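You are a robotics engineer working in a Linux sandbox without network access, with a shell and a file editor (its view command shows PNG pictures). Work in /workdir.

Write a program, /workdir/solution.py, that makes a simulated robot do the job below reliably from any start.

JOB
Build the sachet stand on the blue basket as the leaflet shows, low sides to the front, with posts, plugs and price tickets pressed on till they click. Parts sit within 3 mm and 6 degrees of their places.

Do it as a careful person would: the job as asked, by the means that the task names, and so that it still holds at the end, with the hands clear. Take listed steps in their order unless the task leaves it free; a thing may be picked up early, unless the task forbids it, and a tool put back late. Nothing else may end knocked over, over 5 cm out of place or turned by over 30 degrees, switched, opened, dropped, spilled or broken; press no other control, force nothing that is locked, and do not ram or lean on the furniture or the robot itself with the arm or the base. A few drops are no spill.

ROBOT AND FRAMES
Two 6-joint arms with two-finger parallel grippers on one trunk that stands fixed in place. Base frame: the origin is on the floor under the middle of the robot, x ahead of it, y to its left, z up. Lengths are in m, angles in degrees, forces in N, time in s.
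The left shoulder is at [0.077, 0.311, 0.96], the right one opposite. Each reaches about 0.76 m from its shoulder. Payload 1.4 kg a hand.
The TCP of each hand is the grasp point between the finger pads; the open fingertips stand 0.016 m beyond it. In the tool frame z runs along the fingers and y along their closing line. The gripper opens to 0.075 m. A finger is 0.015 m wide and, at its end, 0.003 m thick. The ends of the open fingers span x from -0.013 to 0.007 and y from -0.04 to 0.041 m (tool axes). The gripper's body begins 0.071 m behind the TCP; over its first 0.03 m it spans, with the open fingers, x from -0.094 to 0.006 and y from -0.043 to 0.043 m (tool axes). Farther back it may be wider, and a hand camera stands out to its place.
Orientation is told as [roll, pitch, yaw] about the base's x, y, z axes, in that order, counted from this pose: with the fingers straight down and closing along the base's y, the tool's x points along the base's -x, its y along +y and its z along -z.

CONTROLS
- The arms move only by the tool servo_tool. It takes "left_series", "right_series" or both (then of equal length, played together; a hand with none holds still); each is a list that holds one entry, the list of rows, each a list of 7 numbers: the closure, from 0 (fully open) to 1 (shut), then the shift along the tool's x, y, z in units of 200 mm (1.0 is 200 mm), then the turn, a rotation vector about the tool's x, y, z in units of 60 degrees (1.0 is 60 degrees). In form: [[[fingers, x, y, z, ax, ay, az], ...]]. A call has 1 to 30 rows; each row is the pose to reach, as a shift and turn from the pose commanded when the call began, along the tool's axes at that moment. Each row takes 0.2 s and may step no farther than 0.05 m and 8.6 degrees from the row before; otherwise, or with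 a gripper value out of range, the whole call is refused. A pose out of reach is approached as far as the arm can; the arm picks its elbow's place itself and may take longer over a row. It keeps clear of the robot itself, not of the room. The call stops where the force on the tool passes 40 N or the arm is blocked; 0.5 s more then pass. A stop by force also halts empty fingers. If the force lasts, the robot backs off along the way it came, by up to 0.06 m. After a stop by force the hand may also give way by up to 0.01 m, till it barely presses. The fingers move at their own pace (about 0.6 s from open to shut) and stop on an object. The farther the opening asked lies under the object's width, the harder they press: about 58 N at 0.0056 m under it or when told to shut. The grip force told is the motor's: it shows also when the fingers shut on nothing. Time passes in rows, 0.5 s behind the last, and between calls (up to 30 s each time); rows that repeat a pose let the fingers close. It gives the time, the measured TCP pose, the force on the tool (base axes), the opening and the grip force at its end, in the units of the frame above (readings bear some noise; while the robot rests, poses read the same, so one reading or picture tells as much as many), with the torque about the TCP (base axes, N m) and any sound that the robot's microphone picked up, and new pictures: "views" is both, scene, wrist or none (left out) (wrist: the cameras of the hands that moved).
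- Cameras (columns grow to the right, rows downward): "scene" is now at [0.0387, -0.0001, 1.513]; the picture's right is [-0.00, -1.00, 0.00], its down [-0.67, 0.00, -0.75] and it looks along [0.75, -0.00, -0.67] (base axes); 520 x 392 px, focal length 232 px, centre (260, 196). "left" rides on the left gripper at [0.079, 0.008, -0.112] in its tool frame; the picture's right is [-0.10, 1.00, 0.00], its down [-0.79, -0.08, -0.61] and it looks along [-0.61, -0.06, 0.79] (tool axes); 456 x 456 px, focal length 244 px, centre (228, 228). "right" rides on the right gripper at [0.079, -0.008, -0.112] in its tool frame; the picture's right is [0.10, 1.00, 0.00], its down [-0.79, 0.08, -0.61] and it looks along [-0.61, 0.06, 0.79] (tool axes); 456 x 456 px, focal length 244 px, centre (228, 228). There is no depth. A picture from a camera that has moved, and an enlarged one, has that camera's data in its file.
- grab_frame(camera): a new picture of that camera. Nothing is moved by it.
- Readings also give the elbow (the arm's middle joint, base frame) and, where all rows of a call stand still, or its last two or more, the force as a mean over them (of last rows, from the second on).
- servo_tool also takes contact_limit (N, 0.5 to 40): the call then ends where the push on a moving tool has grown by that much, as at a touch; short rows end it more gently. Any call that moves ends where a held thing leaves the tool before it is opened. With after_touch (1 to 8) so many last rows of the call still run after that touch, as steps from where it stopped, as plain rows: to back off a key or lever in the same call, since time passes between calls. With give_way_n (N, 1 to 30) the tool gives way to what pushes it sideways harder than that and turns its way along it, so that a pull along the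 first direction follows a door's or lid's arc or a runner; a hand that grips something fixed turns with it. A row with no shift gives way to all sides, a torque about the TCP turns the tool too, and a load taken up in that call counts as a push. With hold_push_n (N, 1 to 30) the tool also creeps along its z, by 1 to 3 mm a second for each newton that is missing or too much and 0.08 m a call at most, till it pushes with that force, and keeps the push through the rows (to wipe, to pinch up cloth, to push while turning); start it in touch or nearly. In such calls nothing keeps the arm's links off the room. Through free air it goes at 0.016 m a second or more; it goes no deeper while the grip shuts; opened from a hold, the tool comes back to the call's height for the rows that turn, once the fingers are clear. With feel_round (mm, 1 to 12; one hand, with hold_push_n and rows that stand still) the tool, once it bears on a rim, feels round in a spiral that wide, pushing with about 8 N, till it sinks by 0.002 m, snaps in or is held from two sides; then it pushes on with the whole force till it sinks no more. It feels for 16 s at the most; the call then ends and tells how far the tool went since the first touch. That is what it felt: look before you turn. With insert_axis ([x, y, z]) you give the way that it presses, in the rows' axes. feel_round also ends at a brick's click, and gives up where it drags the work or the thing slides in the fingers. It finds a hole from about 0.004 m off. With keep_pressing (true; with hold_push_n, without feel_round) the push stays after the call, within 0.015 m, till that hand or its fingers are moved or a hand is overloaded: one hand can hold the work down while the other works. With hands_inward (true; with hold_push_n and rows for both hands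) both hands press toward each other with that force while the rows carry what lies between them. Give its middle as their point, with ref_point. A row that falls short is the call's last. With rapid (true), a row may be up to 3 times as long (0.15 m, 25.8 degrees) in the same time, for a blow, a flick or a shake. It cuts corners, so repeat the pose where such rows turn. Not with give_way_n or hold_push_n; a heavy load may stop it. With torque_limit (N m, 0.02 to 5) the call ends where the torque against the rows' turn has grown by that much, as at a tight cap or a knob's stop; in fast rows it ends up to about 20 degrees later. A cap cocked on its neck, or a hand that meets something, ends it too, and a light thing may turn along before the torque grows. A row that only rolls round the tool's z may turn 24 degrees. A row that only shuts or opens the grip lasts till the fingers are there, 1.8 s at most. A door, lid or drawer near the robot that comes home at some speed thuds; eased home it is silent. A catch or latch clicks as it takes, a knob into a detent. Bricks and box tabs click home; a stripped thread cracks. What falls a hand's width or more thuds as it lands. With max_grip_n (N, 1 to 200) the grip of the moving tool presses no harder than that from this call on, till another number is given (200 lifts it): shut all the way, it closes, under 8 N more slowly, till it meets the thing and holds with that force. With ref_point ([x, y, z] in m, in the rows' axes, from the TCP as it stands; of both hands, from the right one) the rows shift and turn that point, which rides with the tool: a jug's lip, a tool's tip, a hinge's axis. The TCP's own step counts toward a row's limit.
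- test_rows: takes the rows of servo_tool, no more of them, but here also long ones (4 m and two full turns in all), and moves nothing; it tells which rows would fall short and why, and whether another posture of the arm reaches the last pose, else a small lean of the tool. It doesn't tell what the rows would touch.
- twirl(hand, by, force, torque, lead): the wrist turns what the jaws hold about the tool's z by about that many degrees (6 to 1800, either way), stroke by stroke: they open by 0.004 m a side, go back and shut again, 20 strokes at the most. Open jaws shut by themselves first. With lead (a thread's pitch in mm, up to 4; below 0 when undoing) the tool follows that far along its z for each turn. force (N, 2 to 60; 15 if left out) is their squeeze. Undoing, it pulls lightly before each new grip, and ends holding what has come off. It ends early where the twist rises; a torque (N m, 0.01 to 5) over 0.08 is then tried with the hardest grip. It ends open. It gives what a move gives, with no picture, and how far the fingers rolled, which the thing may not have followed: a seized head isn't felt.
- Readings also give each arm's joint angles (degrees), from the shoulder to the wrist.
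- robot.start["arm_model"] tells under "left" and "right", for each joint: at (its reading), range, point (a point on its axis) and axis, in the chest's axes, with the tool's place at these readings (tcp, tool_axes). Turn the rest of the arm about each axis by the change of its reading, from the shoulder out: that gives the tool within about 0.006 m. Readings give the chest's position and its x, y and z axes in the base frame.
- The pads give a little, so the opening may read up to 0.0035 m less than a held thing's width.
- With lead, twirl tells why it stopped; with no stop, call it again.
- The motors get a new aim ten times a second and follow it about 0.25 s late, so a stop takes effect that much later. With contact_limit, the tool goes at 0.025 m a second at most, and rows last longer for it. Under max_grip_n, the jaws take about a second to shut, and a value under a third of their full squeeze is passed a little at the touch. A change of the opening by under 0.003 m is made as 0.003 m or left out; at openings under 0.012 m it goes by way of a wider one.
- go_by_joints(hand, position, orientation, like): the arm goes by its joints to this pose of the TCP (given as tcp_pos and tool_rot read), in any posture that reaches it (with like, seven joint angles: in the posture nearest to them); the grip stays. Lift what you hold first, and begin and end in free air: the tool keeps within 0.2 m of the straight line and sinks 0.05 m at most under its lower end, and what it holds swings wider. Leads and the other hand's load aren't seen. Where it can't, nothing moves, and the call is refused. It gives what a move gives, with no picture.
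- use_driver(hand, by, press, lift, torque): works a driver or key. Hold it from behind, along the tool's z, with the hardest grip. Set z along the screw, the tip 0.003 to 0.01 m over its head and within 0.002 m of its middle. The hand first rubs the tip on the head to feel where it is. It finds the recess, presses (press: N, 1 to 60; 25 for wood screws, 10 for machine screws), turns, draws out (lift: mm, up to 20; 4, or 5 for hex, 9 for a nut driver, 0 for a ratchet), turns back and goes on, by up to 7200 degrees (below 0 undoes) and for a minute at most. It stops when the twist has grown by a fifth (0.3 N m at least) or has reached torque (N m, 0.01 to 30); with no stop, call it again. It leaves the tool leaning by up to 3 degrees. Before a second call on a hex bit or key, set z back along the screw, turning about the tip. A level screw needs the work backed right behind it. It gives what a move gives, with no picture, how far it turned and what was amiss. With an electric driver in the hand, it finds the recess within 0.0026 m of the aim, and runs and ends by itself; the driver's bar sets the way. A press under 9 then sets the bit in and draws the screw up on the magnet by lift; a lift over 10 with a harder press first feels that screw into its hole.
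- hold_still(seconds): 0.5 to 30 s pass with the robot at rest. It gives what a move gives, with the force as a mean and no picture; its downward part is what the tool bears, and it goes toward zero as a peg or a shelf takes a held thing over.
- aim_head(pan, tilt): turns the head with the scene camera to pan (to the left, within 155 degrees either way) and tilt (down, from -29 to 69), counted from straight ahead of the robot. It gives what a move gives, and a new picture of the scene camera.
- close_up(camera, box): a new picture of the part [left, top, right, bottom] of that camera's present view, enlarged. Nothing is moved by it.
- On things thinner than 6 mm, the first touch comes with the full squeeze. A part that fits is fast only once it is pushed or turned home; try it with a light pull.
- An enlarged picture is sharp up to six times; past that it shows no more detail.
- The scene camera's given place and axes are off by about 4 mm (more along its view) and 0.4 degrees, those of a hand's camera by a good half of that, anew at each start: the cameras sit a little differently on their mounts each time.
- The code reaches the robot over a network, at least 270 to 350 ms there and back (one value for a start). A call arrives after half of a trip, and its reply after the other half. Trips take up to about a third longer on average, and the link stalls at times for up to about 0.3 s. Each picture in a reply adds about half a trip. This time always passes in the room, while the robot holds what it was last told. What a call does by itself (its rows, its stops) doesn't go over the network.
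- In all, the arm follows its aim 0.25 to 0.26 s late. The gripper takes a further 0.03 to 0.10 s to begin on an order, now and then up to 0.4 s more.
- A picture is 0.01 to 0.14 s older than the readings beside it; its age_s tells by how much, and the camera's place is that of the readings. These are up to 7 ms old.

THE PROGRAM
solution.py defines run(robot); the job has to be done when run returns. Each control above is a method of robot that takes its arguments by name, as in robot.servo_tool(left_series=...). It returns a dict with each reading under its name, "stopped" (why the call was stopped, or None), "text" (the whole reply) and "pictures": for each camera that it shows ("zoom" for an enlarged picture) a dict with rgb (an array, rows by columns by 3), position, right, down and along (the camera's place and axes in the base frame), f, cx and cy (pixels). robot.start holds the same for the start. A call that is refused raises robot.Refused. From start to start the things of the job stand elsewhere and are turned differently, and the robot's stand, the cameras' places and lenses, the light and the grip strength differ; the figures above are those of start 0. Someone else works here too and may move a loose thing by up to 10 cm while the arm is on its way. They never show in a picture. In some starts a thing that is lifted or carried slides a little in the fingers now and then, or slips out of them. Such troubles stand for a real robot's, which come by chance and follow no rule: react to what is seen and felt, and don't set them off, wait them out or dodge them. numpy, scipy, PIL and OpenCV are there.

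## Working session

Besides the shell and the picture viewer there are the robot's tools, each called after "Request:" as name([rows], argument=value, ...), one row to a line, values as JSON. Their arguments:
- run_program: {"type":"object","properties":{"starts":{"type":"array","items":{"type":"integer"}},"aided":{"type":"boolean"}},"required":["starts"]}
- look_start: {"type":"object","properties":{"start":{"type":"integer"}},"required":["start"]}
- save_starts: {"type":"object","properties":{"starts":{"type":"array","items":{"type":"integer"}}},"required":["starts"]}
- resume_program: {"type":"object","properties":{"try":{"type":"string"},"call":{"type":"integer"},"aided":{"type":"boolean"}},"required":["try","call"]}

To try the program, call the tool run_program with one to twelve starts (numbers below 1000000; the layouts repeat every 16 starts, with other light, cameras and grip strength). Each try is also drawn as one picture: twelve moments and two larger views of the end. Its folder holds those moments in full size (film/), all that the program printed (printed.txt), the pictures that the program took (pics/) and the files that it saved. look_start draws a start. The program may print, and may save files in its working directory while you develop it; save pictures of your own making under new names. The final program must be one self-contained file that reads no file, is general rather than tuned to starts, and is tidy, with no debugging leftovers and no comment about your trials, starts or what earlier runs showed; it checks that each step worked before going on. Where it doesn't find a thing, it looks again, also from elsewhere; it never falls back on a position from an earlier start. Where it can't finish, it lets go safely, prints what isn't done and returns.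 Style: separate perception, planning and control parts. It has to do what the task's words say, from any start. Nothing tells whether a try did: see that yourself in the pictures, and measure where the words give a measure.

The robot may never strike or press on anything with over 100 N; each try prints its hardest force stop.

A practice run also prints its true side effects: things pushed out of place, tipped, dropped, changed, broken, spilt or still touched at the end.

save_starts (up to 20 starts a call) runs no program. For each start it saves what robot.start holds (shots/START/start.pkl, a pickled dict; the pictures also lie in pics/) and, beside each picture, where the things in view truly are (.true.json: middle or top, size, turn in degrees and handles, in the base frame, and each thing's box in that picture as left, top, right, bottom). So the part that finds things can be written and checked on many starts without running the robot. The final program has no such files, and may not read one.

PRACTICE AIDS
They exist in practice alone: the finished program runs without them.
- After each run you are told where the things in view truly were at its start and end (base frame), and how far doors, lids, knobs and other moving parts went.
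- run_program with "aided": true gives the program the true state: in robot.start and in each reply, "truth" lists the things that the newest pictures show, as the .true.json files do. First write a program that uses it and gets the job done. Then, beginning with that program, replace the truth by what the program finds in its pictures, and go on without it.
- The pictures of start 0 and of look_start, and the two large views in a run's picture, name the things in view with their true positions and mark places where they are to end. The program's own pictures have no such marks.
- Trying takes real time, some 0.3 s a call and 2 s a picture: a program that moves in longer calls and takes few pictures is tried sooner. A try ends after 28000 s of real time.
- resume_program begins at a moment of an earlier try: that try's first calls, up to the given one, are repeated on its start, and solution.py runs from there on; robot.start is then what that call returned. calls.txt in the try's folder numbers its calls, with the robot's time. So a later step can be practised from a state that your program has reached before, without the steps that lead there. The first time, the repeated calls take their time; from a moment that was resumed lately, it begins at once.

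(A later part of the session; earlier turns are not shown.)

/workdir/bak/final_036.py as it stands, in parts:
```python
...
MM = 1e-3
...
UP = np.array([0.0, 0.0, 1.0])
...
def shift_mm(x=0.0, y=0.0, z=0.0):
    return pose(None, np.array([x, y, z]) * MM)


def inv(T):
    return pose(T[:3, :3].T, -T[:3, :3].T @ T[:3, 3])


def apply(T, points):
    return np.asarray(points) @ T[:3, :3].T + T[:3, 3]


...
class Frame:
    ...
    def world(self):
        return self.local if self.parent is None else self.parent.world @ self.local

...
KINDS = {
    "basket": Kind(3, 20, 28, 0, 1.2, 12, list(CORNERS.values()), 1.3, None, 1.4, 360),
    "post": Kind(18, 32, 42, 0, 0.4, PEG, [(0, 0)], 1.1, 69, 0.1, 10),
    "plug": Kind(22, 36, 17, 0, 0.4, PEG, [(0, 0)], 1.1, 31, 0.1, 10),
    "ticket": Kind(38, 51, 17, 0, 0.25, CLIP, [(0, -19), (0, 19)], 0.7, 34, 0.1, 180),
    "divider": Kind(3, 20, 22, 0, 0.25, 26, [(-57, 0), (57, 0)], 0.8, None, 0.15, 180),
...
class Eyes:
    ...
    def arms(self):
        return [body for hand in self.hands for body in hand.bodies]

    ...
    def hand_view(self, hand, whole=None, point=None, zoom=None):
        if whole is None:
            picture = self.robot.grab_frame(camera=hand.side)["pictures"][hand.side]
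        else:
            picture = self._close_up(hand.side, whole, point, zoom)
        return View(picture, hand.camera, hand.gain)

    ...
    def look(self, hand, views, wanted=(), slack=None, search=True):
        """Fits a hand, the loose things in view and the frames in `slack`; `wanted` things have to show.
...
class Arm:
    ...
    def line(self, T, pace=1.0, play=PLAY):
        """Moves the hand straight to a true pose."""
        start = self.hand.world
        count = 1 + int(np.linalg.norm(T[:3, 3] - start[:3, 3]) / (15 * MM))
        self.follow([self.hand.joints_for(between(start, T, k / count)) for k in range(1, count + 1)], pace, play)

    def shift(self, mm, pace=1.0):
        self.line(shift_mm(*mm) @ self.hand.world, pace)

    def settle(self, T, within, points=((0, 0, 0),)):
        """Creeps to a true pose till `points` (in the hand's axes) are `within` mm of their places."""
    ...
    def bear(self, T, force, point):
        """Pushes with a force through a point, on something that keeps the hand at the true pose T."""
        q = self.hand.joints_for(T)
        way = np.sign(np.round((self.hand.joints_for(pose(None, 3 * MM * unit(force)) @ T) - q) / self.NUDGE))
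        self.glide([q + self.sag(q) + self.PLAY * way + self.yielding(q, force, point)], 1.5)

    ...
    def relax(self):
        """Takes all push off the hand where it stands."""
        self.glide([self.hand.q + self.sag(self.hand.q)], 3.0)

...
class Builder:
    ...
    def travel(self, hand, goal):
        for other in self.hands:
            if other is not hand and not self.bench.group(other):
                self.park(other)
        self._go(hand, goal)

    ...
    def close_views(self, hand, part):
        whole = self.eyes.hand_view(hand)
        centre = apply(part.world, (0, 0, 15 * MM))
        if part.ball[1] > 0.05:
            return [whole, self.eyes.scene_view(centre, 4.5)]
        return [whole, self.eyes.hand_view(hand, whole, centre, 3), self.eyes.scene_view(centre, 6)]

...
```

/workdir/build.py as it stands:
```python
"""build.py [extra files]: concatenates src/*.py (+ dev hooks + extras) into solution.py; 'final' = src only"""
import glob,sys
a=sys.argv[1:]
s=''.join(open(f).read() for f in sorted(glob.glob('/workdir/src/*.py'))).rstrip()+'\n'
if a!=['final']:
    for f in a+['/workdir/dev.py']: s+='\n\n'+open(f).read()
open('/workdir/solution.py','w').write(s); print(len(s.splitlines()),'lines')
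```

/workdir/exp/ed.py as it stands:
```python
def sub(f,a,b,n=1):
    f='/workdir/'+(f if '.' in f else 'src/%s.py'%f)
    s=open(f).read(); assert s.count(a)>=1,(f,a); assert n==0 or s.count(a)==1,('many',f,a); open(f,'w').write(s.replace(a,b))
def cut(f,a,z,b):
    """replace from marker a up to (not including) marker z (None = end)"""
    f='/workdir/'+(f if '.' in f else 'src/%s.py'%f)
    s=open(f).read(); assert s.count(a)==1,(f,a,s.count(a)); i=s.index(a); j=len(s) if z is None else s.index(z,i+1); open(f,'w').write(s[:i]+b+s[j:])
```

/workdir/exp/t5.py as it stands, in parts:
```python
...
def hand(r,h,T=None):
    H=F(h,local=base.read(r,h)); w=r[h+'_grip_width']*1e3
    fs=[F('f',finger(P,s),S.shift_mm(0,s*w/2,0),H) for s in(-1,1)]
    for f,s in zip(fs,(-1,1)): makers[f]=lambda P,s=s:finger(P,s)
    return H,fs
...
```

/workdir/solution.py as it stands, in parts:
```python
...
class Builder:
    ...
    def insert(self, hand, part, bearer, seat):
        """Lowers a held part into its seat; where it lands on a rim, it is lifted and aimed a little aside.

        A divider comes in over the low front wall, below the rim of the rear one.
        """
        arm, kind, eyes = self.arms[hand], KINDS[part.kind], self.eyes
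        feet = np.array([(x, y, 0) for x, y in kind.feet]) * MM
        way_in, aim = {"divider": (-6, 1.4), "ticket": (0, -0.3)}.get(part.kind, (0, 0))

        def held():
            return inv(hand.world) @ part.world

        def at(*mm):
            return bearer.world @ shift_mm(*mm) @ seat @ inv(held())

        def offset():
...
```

Request:
run_program(starts=[89,90,91,92,93,94,95,96,97,98,99,100])

```text
start 89: the program ran to its end; ended at 1815 s after 764 calls; force stops 0; side effects: none; picture: runs/036_start89/film.png
truly, at the start (base frame, m): blue basket middle [0.622, -0.078, 0.762], turned -94.0 degrees; basket divider middle [0.509, -0.233, 0.774], turned -94.0 degrees; red basket middle [0.666, 0.203, 0.762], turned -90.0 degrees; basket divider middle [0.506, -0.273, 0.774], turned -94.0 degrees; green basket middle [0.695, -0.35, 0.762], turned -108.0 degrees; basket divider middle [0.503, -0.312, 0.774], turned -94.0 degrees; header sign middle [0.763, -0.076, 0.781], turned -82.0 degrees; blue price ticket middle [0.499, -0.082, 0.769], turned -74.0 degrees; blue post middle [0.473, 0.24, 0.788], turned -85.0 degrees; blue post middle [0.477, 0.2, 0.788], turned -85.0 degrees; blue post middle [0.48, 0.16, 0.788], turned -85.0 degrees; blue post middle [0.484, 0.121, 0.788], turned -85.0 degrees; red price ticket middle [0.467, 0.029, 0.769], turned -74.0 degrees; red post middle [0.517, 0.244, 0.788], turned -85.0 degrees; red post middle [0.52, 0.204, 0.788], turned -85.0 degrees; red post middle [0.524, 0.164, 0.788], turned -85.0 degrees
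truly, at the end (base frame, m): blue basket middle [0.621, -0.074, 0.762], turned -95.0 degrees; basket divider middle [0.62, -0.073, 0.97], turned -95.0 degrees; red basket middle [0.62, -0.074, 0.862], turned -95.0 degrees; basket divider middle [0.621, -0.074, 0.87], turned -95.0 degrees; green basket middle [0.62, -0.074, 0.962], turned -95.0 degrees; basket divider middle [0.622, -0.075, 0.77], turned -95.0 degrees; header sign middle [0.68, -0.079, 1.004], turned -95.0 degrees; blue price ticket middle [0.565, -0.024, 0.773], turned -95.0 degrees; blue post middle [0.57, 0.025, 0.812], turned -100.0 degrees; blue post middle [0.689, 0.015, 0.812], turned -114.0 degrees; blue post middle [0.553, -0.164, 0.812], turned -126.0 degrees; blue post middle [0.672, -0.174, 0.812], turned -124.0 degrees; red price ticket middle [0.565, -0.024, 0.873], turned -96.0 degrees; red post middle [0.569, 0.026, 0.912], turned -115.0 degrees; red post middle [0.689, 0.015, 0.912], turned -125.0 degrees; red post middle [0.552, -0.163, 0.912], turned -124.0 degrees
the stand is built

start 90: the program ran to its end; ended at 2263 s after 915 calls; force stops 0; side effects: none; picture: runs/036_start90/film.png
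truly, at the start (base frame, m): blue basket middle [0.62, -0.071, 0.762], turned -89.0 degrees; basket divider middle [0.467, -0.243, 0.774], turned -92.0 degrees; red basket middle [0.682, 0.211, 0.762], turned -106.0 degrees; basket divider middle [0.465, -0.283, 0.774], turned -92.0 degrees; green basket middle [0.646, -0.35, 0.762], turned -93.0 degrees; basket divider middle [0.464, -0.323, 0.774], turned -92.0 degrees; header sign middle [0.789, -0.093, 0.781], turned -61.0 degrees; blue price ticket middle [0.46, -0.087, 0.769], turned -93.0 degrees; blue post middle [0.491, 0.224, 0.788], turned -99.0 degrees; blue post middle [0.484, 0.185, 0.788], turned -99.0 degrees; blue post middle [0.478, 0.145, 0.788], turned -99.0 degrees; blue post middle [0.472, 0.106, 0.788], turned -99.0 degrees; red price ticket middle [0.467, 0.029, 0.769], turned -93.0 degrees; red post middle [0.534, 0.217, 0.788], turned -99.0 degrees; red post middle [0.528, 0.178, 0.788], turned -99.0 degrees; red post middle [0.522, 0.138, 0.788], turned -99.0 degrees
truly, at the end (base frame, m): blue basket middle [0.614, -0.095, 0.762], turned -95.0 degrees; basket divider middle [0.614, -0.094, 0.97], turned -95.0 degrees; red basket middle [0.615, -0.095, 0.862], turned -95.0 degrees; basket divider middle [0.614, -0.095, 0.87], turned -95.0 degrees; green basket middle [0.614, -0.095, 0.962], turned -95.0 degrees; basket divider middle [0.615, -0.096, 0.77], turned -95.0 degrees; header sign middle [0.674, -0.099, 1.004], turned -95.0 degrees; blue price ticket middle [0.558, -0.045, 0.773], turned -95.0 degrees; blue post middle [0.563, 0.004, 0.812], turned -125.0 degrees; blue post middle [0.682, -0.006, 0.812], turned -136.0 degrees; blue post middle [0.546, -0.185, 0.812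], turned -145.0 degrees; blue post middle [0.666, -0.195, 0.812], turned -136.0 degrees; red price ticket middle [0.559, -0.045, 0.873], turned -95.0 degrees; red post middle [0.563, 0.005, 0.912], turned -125.0 degrees; red post middle [0.547, -0.185, 0.912], turned -136.0 degrees; green price ticket middle [0.559, -0.045, 0.974], turned -96.0 degrees
the red basket has slipped out of the left hand
stopped in row 7 (left hand): the held thing left the tool; the commanded pose is now the measured one; looking again
the green basket has slipped out of the right hand
stopped in row 5 (right hand): the held thing left the tool; the commanded pose is now the measured one; looking again
the yellow header's place is at the end of the right arm's reach; looking again
the stand is built

start 91: the program ran to its end; ended at 1959 s after 808 calls; force stops 0; side effects: none; picture: runs/036_start91/film.png
truly, at the start (base frame, m): blue basket middle [0.609, -0.071, 0.762], turned -87.0 degrees; red basket middle [0.736, 0.209, 0.762], turned -104.0 degrees; basket divider middle [0.466, -0.27, 0.774], turned -104.0 degrees; green basket middle [0.678, -0.356, 0.762], turned -104.0 degrees; basket divider middle [0.457, -0.309, 0.774], turned -104.0 degrees; header sign middle [0.736, -0.07, 0.781], turned -91.0 degrees; blue price ticket middle [0.474, -0.104, 0.769], turned -83.0 degrees; blue post middle [0.488, 0.234, 0.788], turned -102.0 degrees; blue post middle [0.48, 0.195, 0.788], turned -102.0 degrees; blue post middle [0.472, 0.156, 0.788], turned -102.0 degrees; blue post middle [0.464, 0.117, 0.788], turned -102.0 degrees; red price ticket middle [0.459, 0.011, 0.769], turned -83.0 degrees; red post middle [0.531, 0.225, 0.788], turned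 -102.0 degrees; red post middle [0.523, 0.186, 0.788], turned -102.0 degrees; red post middle [0.515, 0.147, 0.788], turned -102.0 degrees; red post middle [0.507, 0.108, 0.788], turned -102.0 degrees
truly, at the end (base frame, m): blue basket middle [0.593, -0.069, 0.762], turned -93.0 degrees; basket divider middle [0.592, -0.067, 0.97], turned -93.0 degrees; red basket middle [0.593, -0.068, 0.862], turned -93.0 degrees; basket divider middle [0.593, -0.068, 0.87], turned -93.0 degrees; green basket middle [0.593, -0.068, 0.962], turned -93.0 degrees; basket divider middle [0.593, -0.069, 0.77], turned -93.0 degrees; header sign middle [0.652, -0.07, 1.004], turned -93.0 degrees; blue price ticket middle [0.536, -0.021, 0.773], turned -93.0 degrees; blue post middle [0.538, 0.029, 0.812], turned -106.0 degrees; blue post middle [0.658, 0.023, 0.812], turned -124.0 degrees; blue post middle [0.529, -0.16, 0.812], turned -143.0 degrees; blue post middle [0.648, -0.167, 0.812], turned -142.0 degrees; red price ticket middle [0.535, -0.02, 0.873], turned -93.0 degrees; red post middle [0.538, 0.03, 0.912], turned -123.0 degrees; red post middle [0.658, 0.024, 0.912], turned -122.0 degrees; red post middle [0.528, -0.16, 0.912], turned -144.0 degrees
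the green basket has slipped out of the right hand
stopped in row 7 (right hand): the held thing left the tool; the commanded pose is now the measured one; looking again
the stand is built

start 92: the program ran to its end; ended at 1967 s after 832 calls; force stops 0; side effects: none; picture: runs/036_start92/film.png
truly, at the start (base frame, m): blue basket middle [0.601, -0.056, 0.762], turned -93.0 degrees; basket divider middle [0.527, -0.209, 0.774], turned -93.0 degrees; red basket middle [0.72, 0.207, 0.762], turned -81.0 degrees; green basket middle [0.677, -0.363, 0.762], turned -93.0 degrees; basket divider middle [0.523, -0.289, 0.774], turned -93.0 degrees; header sign middle [0.782, -0.077, 0.781], turned -82.0 degrees; blue price ticket middle [0.449, -0.092, 0.769], turned -92.0 degrees; blue post middle [0.451, 0.221, 0.788], turned -77.0 degrees; blue post middle [0.46, 0.182, 0.788], turned -77.0 degrees; blue post middle [0.47, 0.143, 0.788], turned -77.0 degrees; blue post middle [0.479, 0.104, 0.788], turned -77.0 degrees; red price ticket middle [0.453, 0.023, 0.769], turned -92.0 degrees; red post middle [0.494, 0.231, 0.788], turned -77.0 degrees; red post middle [0.503, 0.192, 0.788], turned -77.0 degrees; red post middle [0.512, 0.153, 0.788], turned -77.0 degrees; red post middle [0.522, 0.114, 0.788], turned -77.0 degrees
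truly, at the end (base frame, m): blue basket middle [0.613, -0.035, 0.762], turned -99.0 degrees; basket divider middle [0.611, -0.035, 0.97], turned -99.0 degrees; red basket middle [0.612, -0.035, 0.862], turned -99.0 degrees; basket divider middle [0.611, -0.035, 0.87], turned -99.0 degrees; green basket middle [0.612, -0.035, 0.962], turned -99.0 degrees; basket divider middle [0.613, -0.035, 0.77], turned -99.0 degrees; header sign middle [0.671, -0.044, 1.004], turned -99.0 degrees; blue price ticket middle [0.56, 0.018, 0.773], turned -98.0 degrees; blue post middle [0.567, 0.068, 0.812], turned -98.0 degrees; blue post middle [0.686, 0.05, 0.812], turned -109.0 degrees; blue post middle [0.539, -0.12, 0.812], turned -110.0 degrees; blue post middle [0.658, -0.138, 0.812], turned -109.0 degrees; red price ticket middle [0.559, 0.018, 0.873], turned -98.0 degrees; red post middle [0.567, 0.067, 0.912], turned -99.0 degrees; red post middle [0.685, 0.05, 0.912], turned -108.0 degrees; red post middle [0.539, -0.12, 0.912], turned -108.0 degrees
the red ticket went down beside its place; looking again
no hand can take the white divider; looking again
the stand is built

start 93: the program ran to its end; ended at 1873 s after 757 calls; force stops 0; side effects: none; picture: runs/036_start93/film.png
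truly, at the start (base frame, m): blue basket middle [0.643, -0.043, 0.762], turned -94.0 degrees; basket divider middle [0.514, -0.223, 0.774], turned -65.0 degrees; red basket middle [0.712, 0.222, 0.762], turned -72.0 degrees; basket divider middle [0.531, -0.26, 0.774], turned -65.0 degrees; green basket middle [0.701, -0.354, 0.762], turned -87.0 degrees; basket divider middle [0.548, -0.296, 0.774], turned -65.0 degrees; header sign middle [0.763, -0.063, 0.781], turned -89.0 degrees; blue price ticket middle [0.474, -0.092, 0.769], turned -110.0 degrees; blue post middle [0.428, 0.204, 0.788], turned -66.0 degrees; blue post middle [0.444, 0.167, 0.788], turned -66.0 degrees; blue post middle [0.46, 0.13, 0.788], turned -66.0 degrees; blue post middle [0.476, 0.094, 0.788], turned -66.0 degrees; red price ticket middle [0.513, 0.018, 0.769], turned -110.0 degrees; red post middle [0.468, 0.221, 0.788], turned -66.0 degrees; red post middle [0.484, 0.185, 0.788], turned -66.0 degrees; red post middle [0.5, 0.148, 0.788], turned -66.0 degrees
truly, at the end (base frame, m): blue basket middle [0.628, -0.032, 0.762], turned -92.0 degrees; basket divider middle [0.628, -0.033, 0.97], turned -92.0 degrees; red basket middle [0.628, -0.033, 0.862], turned -92.0 degrees; basket divider middle [0.628, -0.032, 0.87], turned -92.0 degrees; green basket middle [0.627, -0.033, 0.962], turned -92.0 degrees; basket divider middle [0.627, -0.032, 0.77], turned -92.0 degrees; header sign middle [0.687, -0.034, 1.004], turned -92.0 degrees; blue price ticket middle [0.569, 0.015, 0.773], turned -92.0 degrees; blue post middle [0.57, 0.065, 0.812], turned -72.0 degrees; blue post middle [0.565, -0.125, 0.812], turned -90.0 degrees; blue post middle [0.685, -0.129, 0.812], turned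 -88.0 degrees; red price ticket middle [0.569, 0.014, 0.873], turned -91.0 degrees; red post middle [0.57, 0.064, 0.912], turned -73.0 degrees; red post middle [0.69, 0.061, 0.912], turned -111.0 degrees; red post middle [0.565, -0.126, 0.912], turned -91.0 degrees; red post middle [0.685, -0.129, 0.912], turned -88.0 degrees
the stand is built

start 94: the program ran to its end; ended at 1877 s after 793 calls; force stops 0; side effects: none; picture: runs/036_start94/film.png
truly, at the start (base frame, m): blue basket middle [0.617, -0.063, 0.762], turned -78.0 degrees; basket divider middle [0.491, -0.244, 0.774], turned -95.0 degrees; red basket middle [0.698, 0.215, 0.762], turned -101.0 degrees; basket divider middle [0.488, -0.284, 0.774], turned -95.0 degrees; green basket middle [0.672, -0.355, 0.762], turned -96.0 degrees; basket divider middle [0.484, -0.324, 0.774], turned -95.0 degrees; header sign middle [0.771, -0.046, 0.781], turned -88.0 degrees; blue price ticket middle [0.467, -0.076, 0.769], turned -94.0 degrees; blue post middle [0.487, 0.252, 0.788], turned -111.0 degrees; blue post middle [0.473, 0.215, 0.788], turned -111.0 degrees; blue post middle [0.459, 0.178, 0.788], turned -111.0 degrees; blue post middle [0.445, 0.14, 0.788], turned -111.0 degrees; red price ticket middle [0.475, 0.04, 0.769], turned -94.0 degrees; red post middle [0.528, 0.237, 0.788], turned -111.0 degrees; red post middle [0.514, 0.199, 0.788], turned -111.0 degrees; red post middle [0.5, 0.162, 0.788], turned -111.0 degrees
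truly, at the end (base frame, m): blue basket middle [0.621, -0.052, 0.762], turned -78.0 degrees; basket divider middle [0.621, -0.051, 0.97], turned -78.0 degrees; red basket middle [0.621, -0.052, 0.862], turned -78.0 degrees; basket divider middle [0.621, -0.052, 0.87], turned -78.0 degrees; green basket middle [0.621, -0.051, 0.962], turned -78.0 degrees; basket divider middle [0.622, -0.052, 0.77], turned -78.0 degrees; header sign middle [0.679, -0.039, 1.004], turned -78.0 degrees; blue price ticket middle [0.554, -0.02, 0.773], turned -78.0 degrees; blue post middle [0.544, 0.029, 0.812], turned -123.0 degrees; blue post middle [0.661, 0.053, 0.812], turned -128.0 degrees; blue post middle [0.582, -0.157, 0.812], turned -148.0 degrees; blue post middle [0.699, -0.133, 0.812], turned -152.0 degrees; red price ticket middle [0.553, -0.02, 0.873], turned -78.0 degrees; red post middle [0.543, 0.029, 0.912], turned -129.0 degrees; red post middle [0.661, 0.054, 0.912], turned -129.0 degrees; red post middle [0.582, -0.157, 0.912], turned -149.0 degrees
the stand is built

start 95: the program ran to its end; ended at 1903 s after 782 calls; force stops 0; side effects: none; picture: runs/036_start95/film.png
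truly, at the start (base frame, m): blue basket middle [0.621, -0.076, 0.762], turned -87.0 degrees; basket divider middle [0.473, -0.218, 0.774], turned -100.0 degrees; red basket middle [0.709, 0.244, 0.762], turned -102.0 degrees; basket divider middle [0.466, -0.257, 0.774], turned -100.0 degrees; green basket middle [0.66, -0.358, 0.762], turned -101.0 degrees; basket divider middle [0.46, -0.297, 0.774], turned -100.0 degrees; header sign middle [0.776, -0.077, 0.781], turned -108.0 degrees; blue price ticket middle [0.459, -0.124, 0.769], turned -99.0 degrees; blue post middle [0.507, 0.23, 0.788], turned -117.0 degrees; blue post middle [0.489, 0.194, 0.788], turned -117.0 degrees; blue post middle [0.471, 0.158, 0.788], turned -117.0 degrees; blue post middle [0.453, 0.123, 0.788], turned -117.0 degrees; red price ticket middle [0.477, -0.009, 0.769], turned -99.0 degrees; red post middle [0.546, 0.21, 0.788], turned -117.0 degrees; red post middle [0.528, 0.174, 0.788], turned -117.0 degrees; red post middle [0.51, 0.139, 0.788], turned -117.0 degrees
truly, at the end (base frame, m): blue basket middle [0.621, -0.059, 0.762], turned -85.0 degrees; basket divider middle [0.621, -0.057, 0.97], turned -85.0 degrees; red basket middle [0.621, -0.058, 0.862], turned -85.0 degrees; basket divider middle [0.621, -0.058, 0.87], turned -85.0 degrees; green basket middle [0.621, -0.057, 0.962], turned -85.0 degrees; basket divider middle [0.621, -0.059, 0.77], turned -85.0 degrees; header sign middle [0.681, -0.052, 1.004], turned -85.0 degrees; blue price ticket middle [0.557, -0.019, 0.773], turned -84.0 degrees; blue post middle [0.553, 0.03, 0.812], turned -132.0 degrees; blue post middle [0.672, 0.042, 0.812], turned -135.0 degrees; blue post middle [0.571, -0.159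, 0.812], turned -145.0 degrees; blue post middle [0.69, -0.147, 0.812], turned -145.0 degrees; red price ticket middle [0.557, -0.019, 0.873], turned -85.0 degrees; red post middle [0.553, 0.031, 0.912], turned -134.0 degrees; red post middle [0.672, 0.042, 0.912], turned -145.0 degrees; red post middle [0.571, -0.158, 0.912], turned -144.0 degrees
the stand is built

start 96: the program ran to its end; ended at 2024 s after 795 calls; force stops 0; side effects: none; picture: runs/036_start96/film.png
truly, at the start (base frame, m): blue basket middle [0.635, -0.045, 0.762], turned -97.0 degrees; basket divider middle [0.529, -0.216, 0.774], turned -94.0 degrees; red basket middle [0.733, 0.218, 0.762], turned -117.0 degrees; basket divider middle [0.526, -0.256, 0.774], turned -94.0 degrees; green basket middle [0.692, -0.35, 0.762], turned -92.0 degrees; basket divider middle [0.523, -0.296, 0.774], turned -94.0 degrees; header sign middle [0.769, -0.043, 0.781], turned -90.0 degrees; blue price ticket middle [0.491, -0.106, 0.769], turned -96.0 degrees; blue post middle [0.488, 0.304, 0.788], turned -87.0 degrees; blue post middle [0.49, 0.264, 0.788], turned -87.0 degrees; blue post middle [0.492, 0.224, 0.788], turned -87.0 degrees; blue post middle [0.494, 0.184, 0.788], turned -87.0 degrees; red price ticket middle [0.503, 0.01, 0.769], turned -96.0 degrees; red post middle [0.532, 0.306, 0.788], turned -87.0 degrees; red post middle [0.534, 0.266, 0.788], turned -87.0 degrees; red post middle [0.536, 0.226, 0.788], turned -87.0 degrees
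truly, at the end (base frame, m): blue basket middle [0.632, -0.034, 0.762], turned -99.0 degrees; basket divider middle [0.632, -0.033, 0.97], turned -99.0 degrees; red basket middle [0.632, -0.034, 0.862], turned -99.0 degrees; basket divider middle [0.632, -0.034, 0.87], turned -99.0 degrees; green basket middle [0.632, -0.033, 0.962], turned -99.0 degrees; basket divider middle [0.632, -0.035, 0.77], turned -99.0 degrees; header sign middle [0.691, -0.042, 1.004], turned -99.0 degrees; blue price ticket middle [0.58, 0.02, 0.773], turned -99.0 degrees; blue post middle [0.588, 0.069, 0.812], turned -115.0 degrees; blue post middle [0.558, -0.119, 0.812], turned -120.0 degrees; blue post middle [0.676, -0.138, 0.812], turned -130.0 degrees; red price ticket middle [0.58, 0.02, 0.873], turned -99.0 degrees; red post middle [0.587, 0.069, 0.912], turned -119.0 degrees; red post middle [0.558, -0.118, 0.912], turned -129.0 degrees; red post middle [0.676, -0.137, 0.912], turned -118.0 degrees; green price ticket middle [0.579, 0.021, 0.974], turned -99.0 degrees
the stand is built

start 97: the program ran to its end; ended at 2143 s after 901 calls; force stops 0; side effects: none; picture: runs/036_start97/film.png
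truly, at the start (base frame, m): blue basket middle [0.613, -0.067, 0.762], turned -75.0 degrees; basket divider middle [0.481, -0.231, 0.774], turned -92.0 degrees; red basket middle [0.699, 0.212, 0.762], turned -79.0 degrees; basket divider middle [0.48, -0.271, 0.774], turned -92.0 degrees; green basket middle [0.691, -0.333, 0.762], turned -93.0 degrees; basket divider middle [0.479, -0.311, 0.774], turned -92.0 degrees; header sign middle [0.75, -0.063, 0.781], turned -89.0 degrees; blue price ticket middle [0.465, -0.008, 0.769], turned -87.0 degrees; blue post middle [0.5, 0.31, 0.788], turned -118.0 degrees; blue post middle [0.481, 0.274, 0.788], turned -118.0 degrees; blue post middle [0.463, 0.239, 0.788], turned -118.0 degrees; blue post middle [0.444, 0.204, 0.788], turned -118.0 degrees; red price ticket middle [0.458, 0.108, 0.769], turned -87.0 degrees; red post middle [0.539, 0.289, 0.788], turned -118.0 degrees; red post middle [0.52, 0.254, 0.788], turned -118.0 degrees; red post middle [0.501, 0.218, 0.788], turned -118.0 degrees
truly, at the end (base frame, m): blue basket middle [0.619, -0.08, 0.762], turned -74.0 degrees; basket divider middle [0.618, -0.081, 0.97], turned -74.0 degrees; red basket middle [0.619, -0.081, 0.862], turned -74.0 degrees; basket divider middle [0.618, -0.081, 0.87], turned -74.0 degrees; green basket middle [0.619, -0.081, 0.962], turned -74.0 degrees; basket divider middle [0.619, -0.08, 0.77], turned -74.0 degrees; header sign middle [0.676, -0.064, 1.004], turned -74.0 degrees; blue price ticket middle [0.549, -0.053, 0.773], turned -74.0 degrees; blue post middle [0.535, -0.005, 0.812], turned -159.0 degrees; blue post middle [0.65, 0.027, 0.812], turned -144.0 degrees; blue post middle [0.587, -0.188, 0.812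], turned -164.0 degrees; blue post middle [0.702, -0.155, 0.812], turned -154.0 degrees; red price ticket middle [0.549, -0.053, 0.873], turned -75.0 degrees; red post middle [0.535, -0.005, 0.912], turned -154.0 degrees; red post middle [0.651, 0.027, 0.912], turned -133.0 degrees; red post middle [0.587, -0.188, 0.912], turned -154.0 degrees
the green ticket went down beside its place; looking again
the green ticket went down beside its place; looking again
the green ticket went down beside its place; looking again
the stand is built

start 98: the program ran to its end; ended at 1975 s after 801 calls; force stops 0; side effects: none; picture: runs/036_start98/film.png
truly, at the start (base frame, m): blue basket middle [0.641, -0.047, 0.762], turned -89.0 degrees; basket divider middle [0.466, -0.224, 0.774], turned -92.0 degrees; red basket middle [0.798, 0.2, 0.762], turned -74.0 degrees; basket divider middle [0.465, -0.264, 0.774], turned -92.0 degrees; green basket middle [0.689, -0.314, 0.762], turned -73.0 degrees; basket divider middle [0.463, -0.304, 0.774], turned -92.0 degrees; header sign middle [0.775, -0.05, 0.781], turned -99.0 degrees; blue price ticket middle [0.485, -0.081, 0.769], turned -82.0 degrees; blue post middle [0.438, 0.239, 0.788], turned -68.0 degrees; blue post middle [0.453, 0.202, 0.788], turned -68.0 degrees; blue post middle [0.468, 0.165, 0.788], turned -68.0 degrees; blue post middle [0.483, 0.128, 0.788], turned -68.0 degrees; red price ticket middle [0.469, 0.034, 0.769], turned -82.0 degrees; red post middle [0.478, 0.256, 0.788], turned -68.0 degrees; red post middle [0.493, 0.219, 0.788], turned -68.0 degrees; red post middle [0.509, 0.182, 0.788], turned -68.0 degrees
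truly, at the end (base frame, m): blue basket middle [0.617, -0.027, 0.762], turned -79.0 degrees; basket divider middle [0.616, -0.027, 0.97], turned -79.0 degrees; red basket middle [0.617, -0.027, 0.862], turned -78.0 degrees; basket divider middle [0.618, -0.027, 0.87], turned -78.0 degrees; green basket middle [0.617, -0.027, 0.962], turned -79.0 degrees; basket divider middle [0.618, -0.027, 0.77], turned -79.0 degrees; header sign middle [0.675, -0.016, 1.004], turned -79.0 degrees; blue price ticket middle [0.55, 0.005, 0.773], turned -79.0 degrees; blue post middle [0.54, 0.054, 0.812], turned -78.0 degrees; blue post middle [0.657, 0.078, 0.812], turned -98.0 degrees; blue post middle [0.577, -0.132, 0.812], turned -107.0 degrees; blue post middle [0.695, -0.108, 0.812], turned -88.0 degrees; red price ticket middle [0.549, 0.005, 0.873], turned -78.0 degrees; red post middle [0.539, 0.054, 0.912], turned -78.0 degrees; red post middle [0.657, 0.078, 0.912], turned -99.0 degrees; red post middle [0.577, -0.132, 0.912], turned -88.0 degrees
the stand is built

start 99: the program ran to its end; ended at 1772 s after 763 calls; force stops 0; side effects: none; picture: runs/036_start99/film.png
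truly, at the start (base frame, m): blue basket middle [0.593, -0.05, 0.762], turned -83.0 degrees; basket divider middle [0.479, -0.209, 0.774], turned -89.0 degrees; red basket middle [0.685, 0.211, 0.762], turned -81.0 degrees; basket divider middle [0.48, -0.249, 0.774], turned -89.0 degrees; green basket middle [0.651, -0.351, 0.762], turned -84.0 degrees; basket divider middle [0.48, -0.289, 0.774], turned -89.0 degrees; header sign middle [0.759, -0.108, 0.781], turned -84.0 degrees; blue price ticket middle [0.466, -0.133, 0.769], turned -89.0 degrees; blue post middle [0.435, 0.239, 0.788], turned -66.0 degrees; blue post middle [0.451, 0.203, 0.788], turned -66.0 degrees; blue post middle [0.468, 0.166, 0.788], turned -66.0 degrees; blue post middle [0.484, 0.13, 0.788], turned -66.0 degrees; red price ticket middle [0.463, -0.017, 0.769], turned -89.0 degrees; red post middle [0.476, 0.257, 0.788], turned -66.0 degrees; red post middle [0.492, 0.221, 0.788], turned -66.0 degrees; red post middle [0.508, 0.184, 0.788], turned -66.0 degrees
truly, at the end (base frame, m): blue basket middle [0.594, -0.051, 0.762], turned -84.0 degrees; basket divider middle [0.593, -0.052, 0.97], turned -84.0 degrees; red basket middle [0.594, -0.051, 0.862], turned -84.0 degrees; basket divider middle [0.594, -0.051, 0.87], turned -84.0 degrees; green basket middle [0.593, -0.052, 0.962], turned -84.0 degrees; basket divider middle [0.593, -0.051, 0.77], turned -84.0 degrees; header sign middle [0.653, -0.046, 1.004], turned -84.0 degrees; blue price ticket middle [0.529, -0.013, 0.773], turned -83.0 degrees; blue post middle [0.524, 0.037, 0.812], turned -93.0 degrees; blue post middle [0.643, 0.05, 0.812], turned -103.0 degrees; blue post middle [0.545, -0.152, 0.812], turned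 -104.0 degrees; blue post middle [0.664, -0.139, 0.812], turned -93.0 degrees; red price ticket middle [0.529, -0.013, 0.873], turned -84.0 degrees; red post middle [0.524, 0.036, 0.912], turned -93.0 degrees; red post middle [0.643, 0.05, 0.912], turned -103.0 degrees; red post middle [0.544, -0.152, 0.912], turned -94.0 degrees
the stand is built

start 100: the program ran to its end; ended at 1964 s after 793 calls; force stops 0; side effects: none; picture: runs/036_start100/film.png
truly, at the start (base frame, m): blue basket middle [0.602, -0.068, 0.762], turned -90.0 degrees; basket divider middle [0.498, -0.239, 0.774], turned -77.0 degrees; red basket middle [0.762, 0.247, 0.762], turned -105.0 degrees; basket divider middle [0.507, -0.278, 0.774], turned -77.0 degrees; green basket middle [0.684, -0.358, 0.762], turned -99.0 degrees; basket divider middle [0.517, -0.317, 0.774], turned -77.0 degrees; header sign middle [0.784, -0.083, 0.781], turned -107.0 degrees; blue price ticket middle [0.495, -0.142, 0.769], turned -89.0 degrees; blue post middle [0.469, 0.209, 0.788], turned -93.0 degrees; blue post middle [0.467, 0.169, 0.788], turned -93.0 degrees; blue post middle [0.465, 0.129, 0.788], turned -93.0 degrees; blue post middle [0.463, 0.089, 0.788], turned -93.0 degrees; red price ticket middle [0.493, -0.026, 0.769], turned -89.0 degrees; red post middle [0.513, 0.206, 0.788], turned -93.0 degrees; red post middle [0.511, 0.166, 0.788], turned -93.0 degrees; red post middle [0.509, 0.126, 0.788], turned -93.0 degrees
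truly, at the end (base frame, m): blue basket middle [0.604, -0.06, 0.762], turned -94.0 degrees; basket divider middle [0.603, -0.058, 0.97], turned -94.0 degrees; red basket middle [0.603, -0.059, 0.862], turned -94.0 degrees; basket divider middle [0.604, -0.059, 0.87], turned -94.0 degrees; green basket middle [0.603, -0.059, 0.962], turned -94.0 degrees; basket divider middle [0.604, -0.06, 0.77], turned -94.0 degrees; header sign middle [0.663, -0.062, 1.004], turned -94.0 degrees; blue price ticket middle [0.547, -0.011, 0.773], turned -94.0 degrees; blue post middle [0.55, 0.039, 0.812], turned -106.0 degrees; blue post middle [0.67, 0.031, 0.812], turned -115.0 degrees; blue post middle [0.537, -0.15, 0.812], turned -135.0 degrees; blue post middle [0.657, -0.159, 0.812], turned -134.0 degrees; red price ticket middle [0.547, -0.01, 0.873], turned -94.0 degrees; red post middle [0.55, 0.04, 0.912], turned -114.0 degrees; red post middle [0.537, -0.15, 0.912], turned -135.0 degrees; red post middle [0.657, -0.158, 0.912], turned -84.0 degrees
the stand is built
```

```bash
cd /workdir; cmp solution.py bak/final_036.py && echo same; ./py - <<'EOF'
import cv2,glob,os,numpy as np
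ims=[]
for s in range(89,101):
    f=sorted(glob.glob(f'/workdir/runs/036_start{s}/pics/*_zoom.png'),key=lambda f:int(os.path.basename(f).split('_')[0]))
    if not f: print(s,'no pics'); continue
    im=cv2.imread(f[-1]); h,w=im.shape[:2]; im=im[:,w//2-190:w//2+190].copy()
    cv2.putText(im,str(s),(5,20),0,0.7,(255,0,255),2); ims.append(cv2.resize(im,(380,392)))
while len(ims)%4: ims.append(ims[0]*0)
cv2.imwrite('/workdir/pics/end036.png',np.vstack([np.hstack(ims[i:i+4]) for i in range(0,len(ims),4)]))
EOF
```

```text
same
```

View /workdir/pics/end036.png

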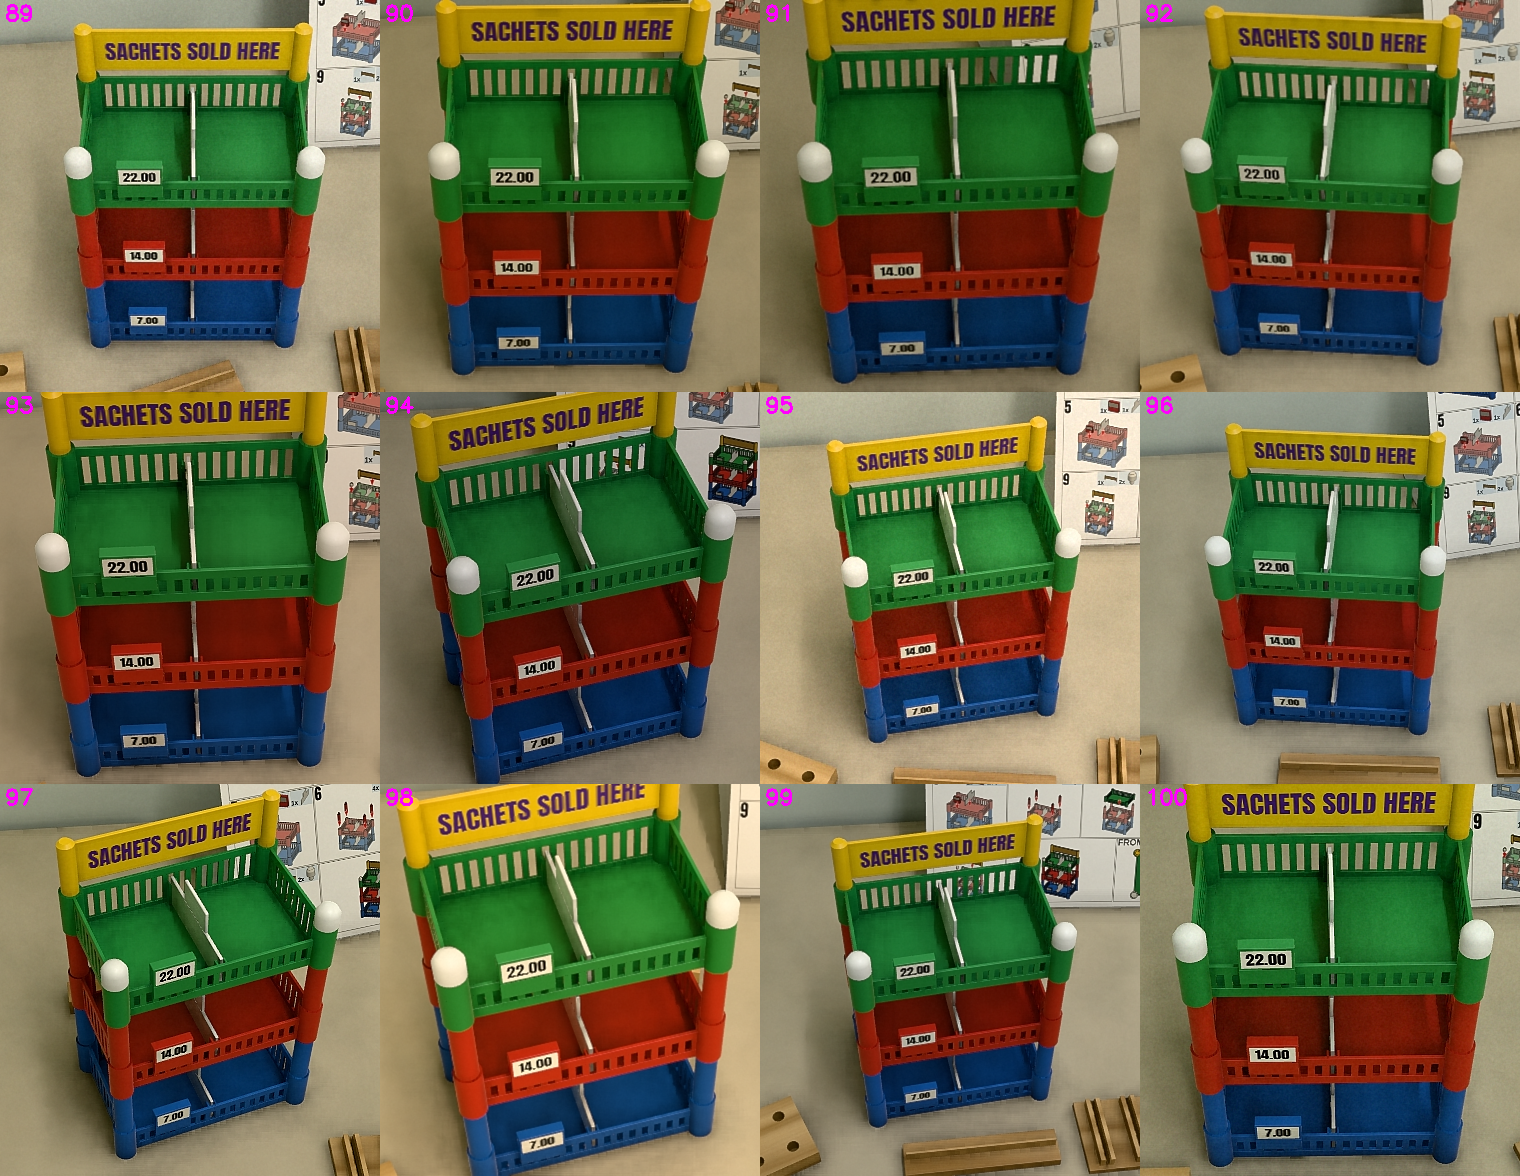

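```bash
cd /workdir; cat > exp/opt_aim.py <<'EOF'
def _insert(self,hand,part,bearer,seat):
    import io
    arm,kind,eyes=self.arms[hand],KINDS[part.kind],self.eyes
    feet=np.array([(x,y,0) for x,y in kind.feet])*MM
    held=lambda: inv(hand.world)@part.world
    at=lambda *mm: bearer.world@shift_mm(*mm)@seat@inv(held())
    offset=lambda: (apply(inv(bearer.world),part.world[:3,3])-seat[:3,3])/MM
    entered=lambda: offset()[2]<kind.depth-4.5
    self.travel(hand,at(0,0,kind.depth+28)); eyes.look(hand,[eyes.hand_view(hand)],[part,bearer]); out=[]
    for aim in (-0.3,-1.0,-1.7,-2.4,0.4)*3:
        arm.line(at(0,0,kind.depth+10)); eyes.look(hand,self.close_views(hand,part),[part,bearer])
        arm.settle(at(aim,0,kind.depth+3.5),kind.within,apply(held(),feet)); x0=offset()[0]
        for way in (7,4,3):
            if not entered(): arm.shift((0,0,-way),0.5)
        if not entered() and offset()[2]<kind.depth-1.2: arm.bear(hand.world,-6*UP,apply(held(),(0,inv(held())[1,3],0)))
        eyes.look(hand,[eyes.hand_view(hand)],search=False)
        x,_,z=offset(); out.append((round(float(x0),1),'stuck' if not entered() else 'BESIDE' if abs(x)>3 else 'in',round(float(x),1)))
        if arm.clicked: break
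        arm.relax(); arm.shift((0,0,30-z))
    print('AIMS',hand.side,' '.join('%s:%s(%s)'%o for o in sorted(out)))
    raise RuntimeError('dev stop')
Builder.insert=_insert
EOF
for s in 77 81; do grep -m1 "=== step 14" runs/034_start$s/printed.txt; done; cat exp/mksnap.py
```

```text
=== step 14 green ticket call 560 time 1319.6 cpu 72
=== step 14 green ticket call 691 time 1552.9 cpu 77
"""mksnap.py RUN CALL [LAST]: writes exp/opt_snap.py for resume_program at that call"""
import pickle,sys,base64
with open(f'/workdir/runs/{sys.argv[1]}/snaps.pkl','rb') as f:
    while 1:
        k,d=pickle.load(f)
        if k.startswith('step') and d['call']==int(sys.argv[2]): break
s='_SNAP = %r\n'%base64.b64encode(pickle.dumps(d))
if len(sys.argv)>3: s+='_LAST = %s\n'%sys.argv[3]
if d['eyes'][-1]: s+='''_m0 = Builder.mount
def _m(s, *a): s.setbacks = max(s.setbacks, 1 if s.done == %d else 0); return _m0(s, *a)
Builder.mount = _m
'''%d['b']['done']
open('/workdir/exp/opt_snap.py','w').write(s); print(k,len(s))
```

```bash
cd /workdir && ./py exp/mksnap.py 034_start81 691 && ./py build.py exp/opt_snap.py exp/opt_aim.py
```

```text
step14 34908
2331 lines
```

Request:
resume_program(try="034_start81", call=691)

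```text
start 81: the program ran to its end; ended at 1894 s after 184 calls; force stops 0; side effects: stand green ticket is still touched; picture: runs/037_start81/film.png
truly, at the start (base frame, m): blue basket middle [0.613, -0.067, 0.762], turned -75.0 degrees; basket divider middle [0.481, -0.231, 0.774], turned -92.0 degrees; red basket middle [0.699, 0.212, 0.762], turned -79.0 degrees; basket divider middle [0.479, -0.271, 0.774], turned -92.0 degrees; green basket middle [0.691, -0.333, 0.762], turned -93.0 degrees; basket divider middle [0.478, -0.311, 0.774], turned -92.0 degrees; header sign middle [0.75, -0.063, 0.781], turned -89.0 degrees; blue price ticket middle [0.465, -0.008, 0.769], turned -87.0 degrees; blue post middle [0.5, 0.31, 0.788], turned -118.0 degrees; blue post middle [0.481, 0.274, 0.788], turned -118.0 degrees; blue post middle [0.463, 0.239, 0.788], turned -118.0 degrees; blue post middle [0.444, 0.204, 0.788], turned -118.0 degrees; red price ticket middle [0.458, 0.108, 0.769], turned -87.0 degrees; red post middle [0.539, 0.289, 0.788], turned -118.0 degrees; red post middle [0.52, 0.254, 0.788], turned -118.0 degrees; red post middle [0.502, 0.218, 0.788], turned -118.0 degrees
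truly, at the end (base frame, m): blue basket middle [0.617, -0.065, 0.762], turned -74.0 degrees; basket divider middle [0.481, -0.231, 0.774], turned -91.0 degrees; red basket middle [0.617, -0.065, 0.862], turned -74.0 degrees; basket divider middle [0.617, -0.065, 0.87], turned -74.0 degrees; green basket middle [0.617, -0.065, 0.962], turned -74.0 degrees; basket divider middle [0.616, -0.065, 0.77], turned -74.0 degrees; header sign middle [0.75, -0.063, 0.781], turned -89.0 degrees; blue price ticket middle [0.547, -0.038, 0.773], turned -74.0 degrees; blue post middle [0.534, 0.01, 0.812], turned -153.0 degrees; blue post middle [0.649, 0.043, 0.812], turned -144.0 degrees; blue post middle [0.585, -0.173, 0.812], turned -154.0 degrees; blue post middle [0.701, -0.14, 0.812], turned -153.0 degrees; red price ticket middle [0.547, -0.038, 0.873], turned -74.0 degrees; red post middle [0.533, 0.01, 0.912], turned -153.0 degrees; red post middle [0.648, 0.043, 0.912], turned -131.0 degrees; red post middle [0.586, -0.173, 0.912], turned -152.0 degrees
```

```bash
cd /workdir && grep -hE "AIMS|again|Error" runs/037_*/printed.txt | cut -c1-400; ./py exp/mksnap.py 034_start77 560 && ./py build.py exp/opt_snap.py exp/opt_aim.py
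```

```text
AIMS right -3.0:in(-1.0) -2.5:in(-1.2) -2.3:in(-1.3) -1.6:in(-1.2) -1.5:in(-1.4) -1.4:in(-1.1) -1.1:in(-1.3) -1.0:in(-1.2) -1.0:in(-0.9) -0.6:in(-1.1) -0.5:in(-0.9) -0.4:in(-1.3) -0.2:in(-1.0) 0.2:in(-1.2) 0.5:in(-1.1)
    raise RuntimeError('dev stop')
RuntimeError: dev stop
step14 34916
2331 lines
```

Request:
resume_program(try="034_start77", call=560)

```text
start 77: the program ran to its end; ended at 1712 s after 195 calls; force stops 0; side effects: stand green ticket is still touched; picture: runs/038_start77/film.png
truly, at the start (base frame, m): blue basket middle [0.643, -0.043, 0.762], turned -94.0 degrees; basket divider middle [0.514, -0.223, 0.774], turned -65.0 degrees; red basket middle [0.712, 0.222, 0.762], turned -72.0 degrees; basket divider middle [0.531, -0.26, 0.774], turned -65.0 degrees; green basket middle [0.701, -0.354, 0.762], turned -87.0 degrees; basket divider middle [0.548, -0.296, 0.774], turned -65.0 degrees; header sign middle [0.763, -0.063, 0.781], turned -89.0 degrees; blue price ticket middle [0.474, -0.092, 0.769], turned -110.0 degrees; blue post middle [0.428, 0.204, 0.788], turned -66.0 degrees; blue post middle [0.444, 0.167, 0.788], turned -66.0 degrees; blue post middle [0.46, 0.13, 0.788], turned -66.0 degrees; blue post middle [0.476, 0.094, 0.788], turned -66.0 degrees; red price ticket middle [0.513, 0.018, 0.769], turned -110.0 degrees; red post middle [0.468, 0.221, 0.788], turned -66.0 degrees; red post middle [0.484, 0.185, 0.788], turned -66.0 degrees; red post middle [0.5, 0.148, 0.788], turned -66.0 degrees
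truly, at the end (base frame, m): blue basket middle [0.645, -0.044, 0.762], turned -94.0 degrees; basket divider middle [0.514, -0.224, 0.774], turned -65.0 degrees; red basket middle [0.644, -0.044, 0.862], turned -94.0 degrees; basket divider middle [0.645, -0.043, 0.87], turned -94.0 degrees; green basket middle [0.644, -0.044, 0.962], turned -94.0 degrees; basket divider middle [0.646, -0.043, 0.77], turned -94.0 degrees; header sign middle [0.763, -0.063, 0.781], turned -89.0 degrees; blue price ticket middle [0.589, 0.006, 0.773], turned -94.0 degrees; blue post middle [0.592, 0.056, 0.812], turned -76.0 degrees; blue post middle [0.578, -0.134, 0.812], turned -94.0 degrees; blue post middle [0.698, -0.143, 0.812], turned -101.0 degrees; red price ticket middle [0.588, 0.006, 0.873], turned -94.0 degrees; red post middle [0.592, 0.056, 0.912], turned -75.0 degrees; red post middle [0.711, 0.047, 0.912], turned -120.0 degrees; red post middle [0.578, -0.134, 0.912], turned -94.0 degrees; red post middle [0.697, -0.143, 0.912], turned -91.0 degrees
```

```bash
cd /workdir && grep -hE "AIMS|again|Error" runs/038_*/printed.txt | cut -c1-400; cp bak/final_036.py solution.py
```

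```text
AIMS left -2.7:in(-2.0) -2.7:in(-1.9) -2.4:in(-1.8) -2.2:in(-2.1) -2.0:in(-1.5) -1.4:in(-1.7) -1.2:stuck(2.2) -0.9:in(-2.0) -0.7:BESIDE(4.3) -0.5:BESIDE(3.8) -0.4:stuck(3.0) -0.4:stuck(3.6) 0.5:stuck(3.8) 0.7:BESIDE(4.2) 0.8:BESIDE(3.9)
    raise RuntimeError('dev stop')
RuntimeError: dev stop
```

```bash
cd /workdir && cat > /tmp/e1.py <<'EOF'
import sys; sys.path.insert(0,'/workdir/exp')
from ed import *
sub('50_job','"ticket": (0, -0.3)','"ticket": (0, -1.4)')
sub('50_job','''        A divider comes in over the low front wall, below the rim of the rear one.
''','''        A divider comes in over the low front wall, below the rim of the rear one. A ticket is aimed a little
        short, since the wrist yields toward the back as it lands.
''')
EOF
./py /tmp/e1.py; ./py build.py final; awk 'length>120' solution.py | wc -l; cp -r src bak/src_039; cp solution.py bak/final_039.py
```

```text
2180 lines
0
```

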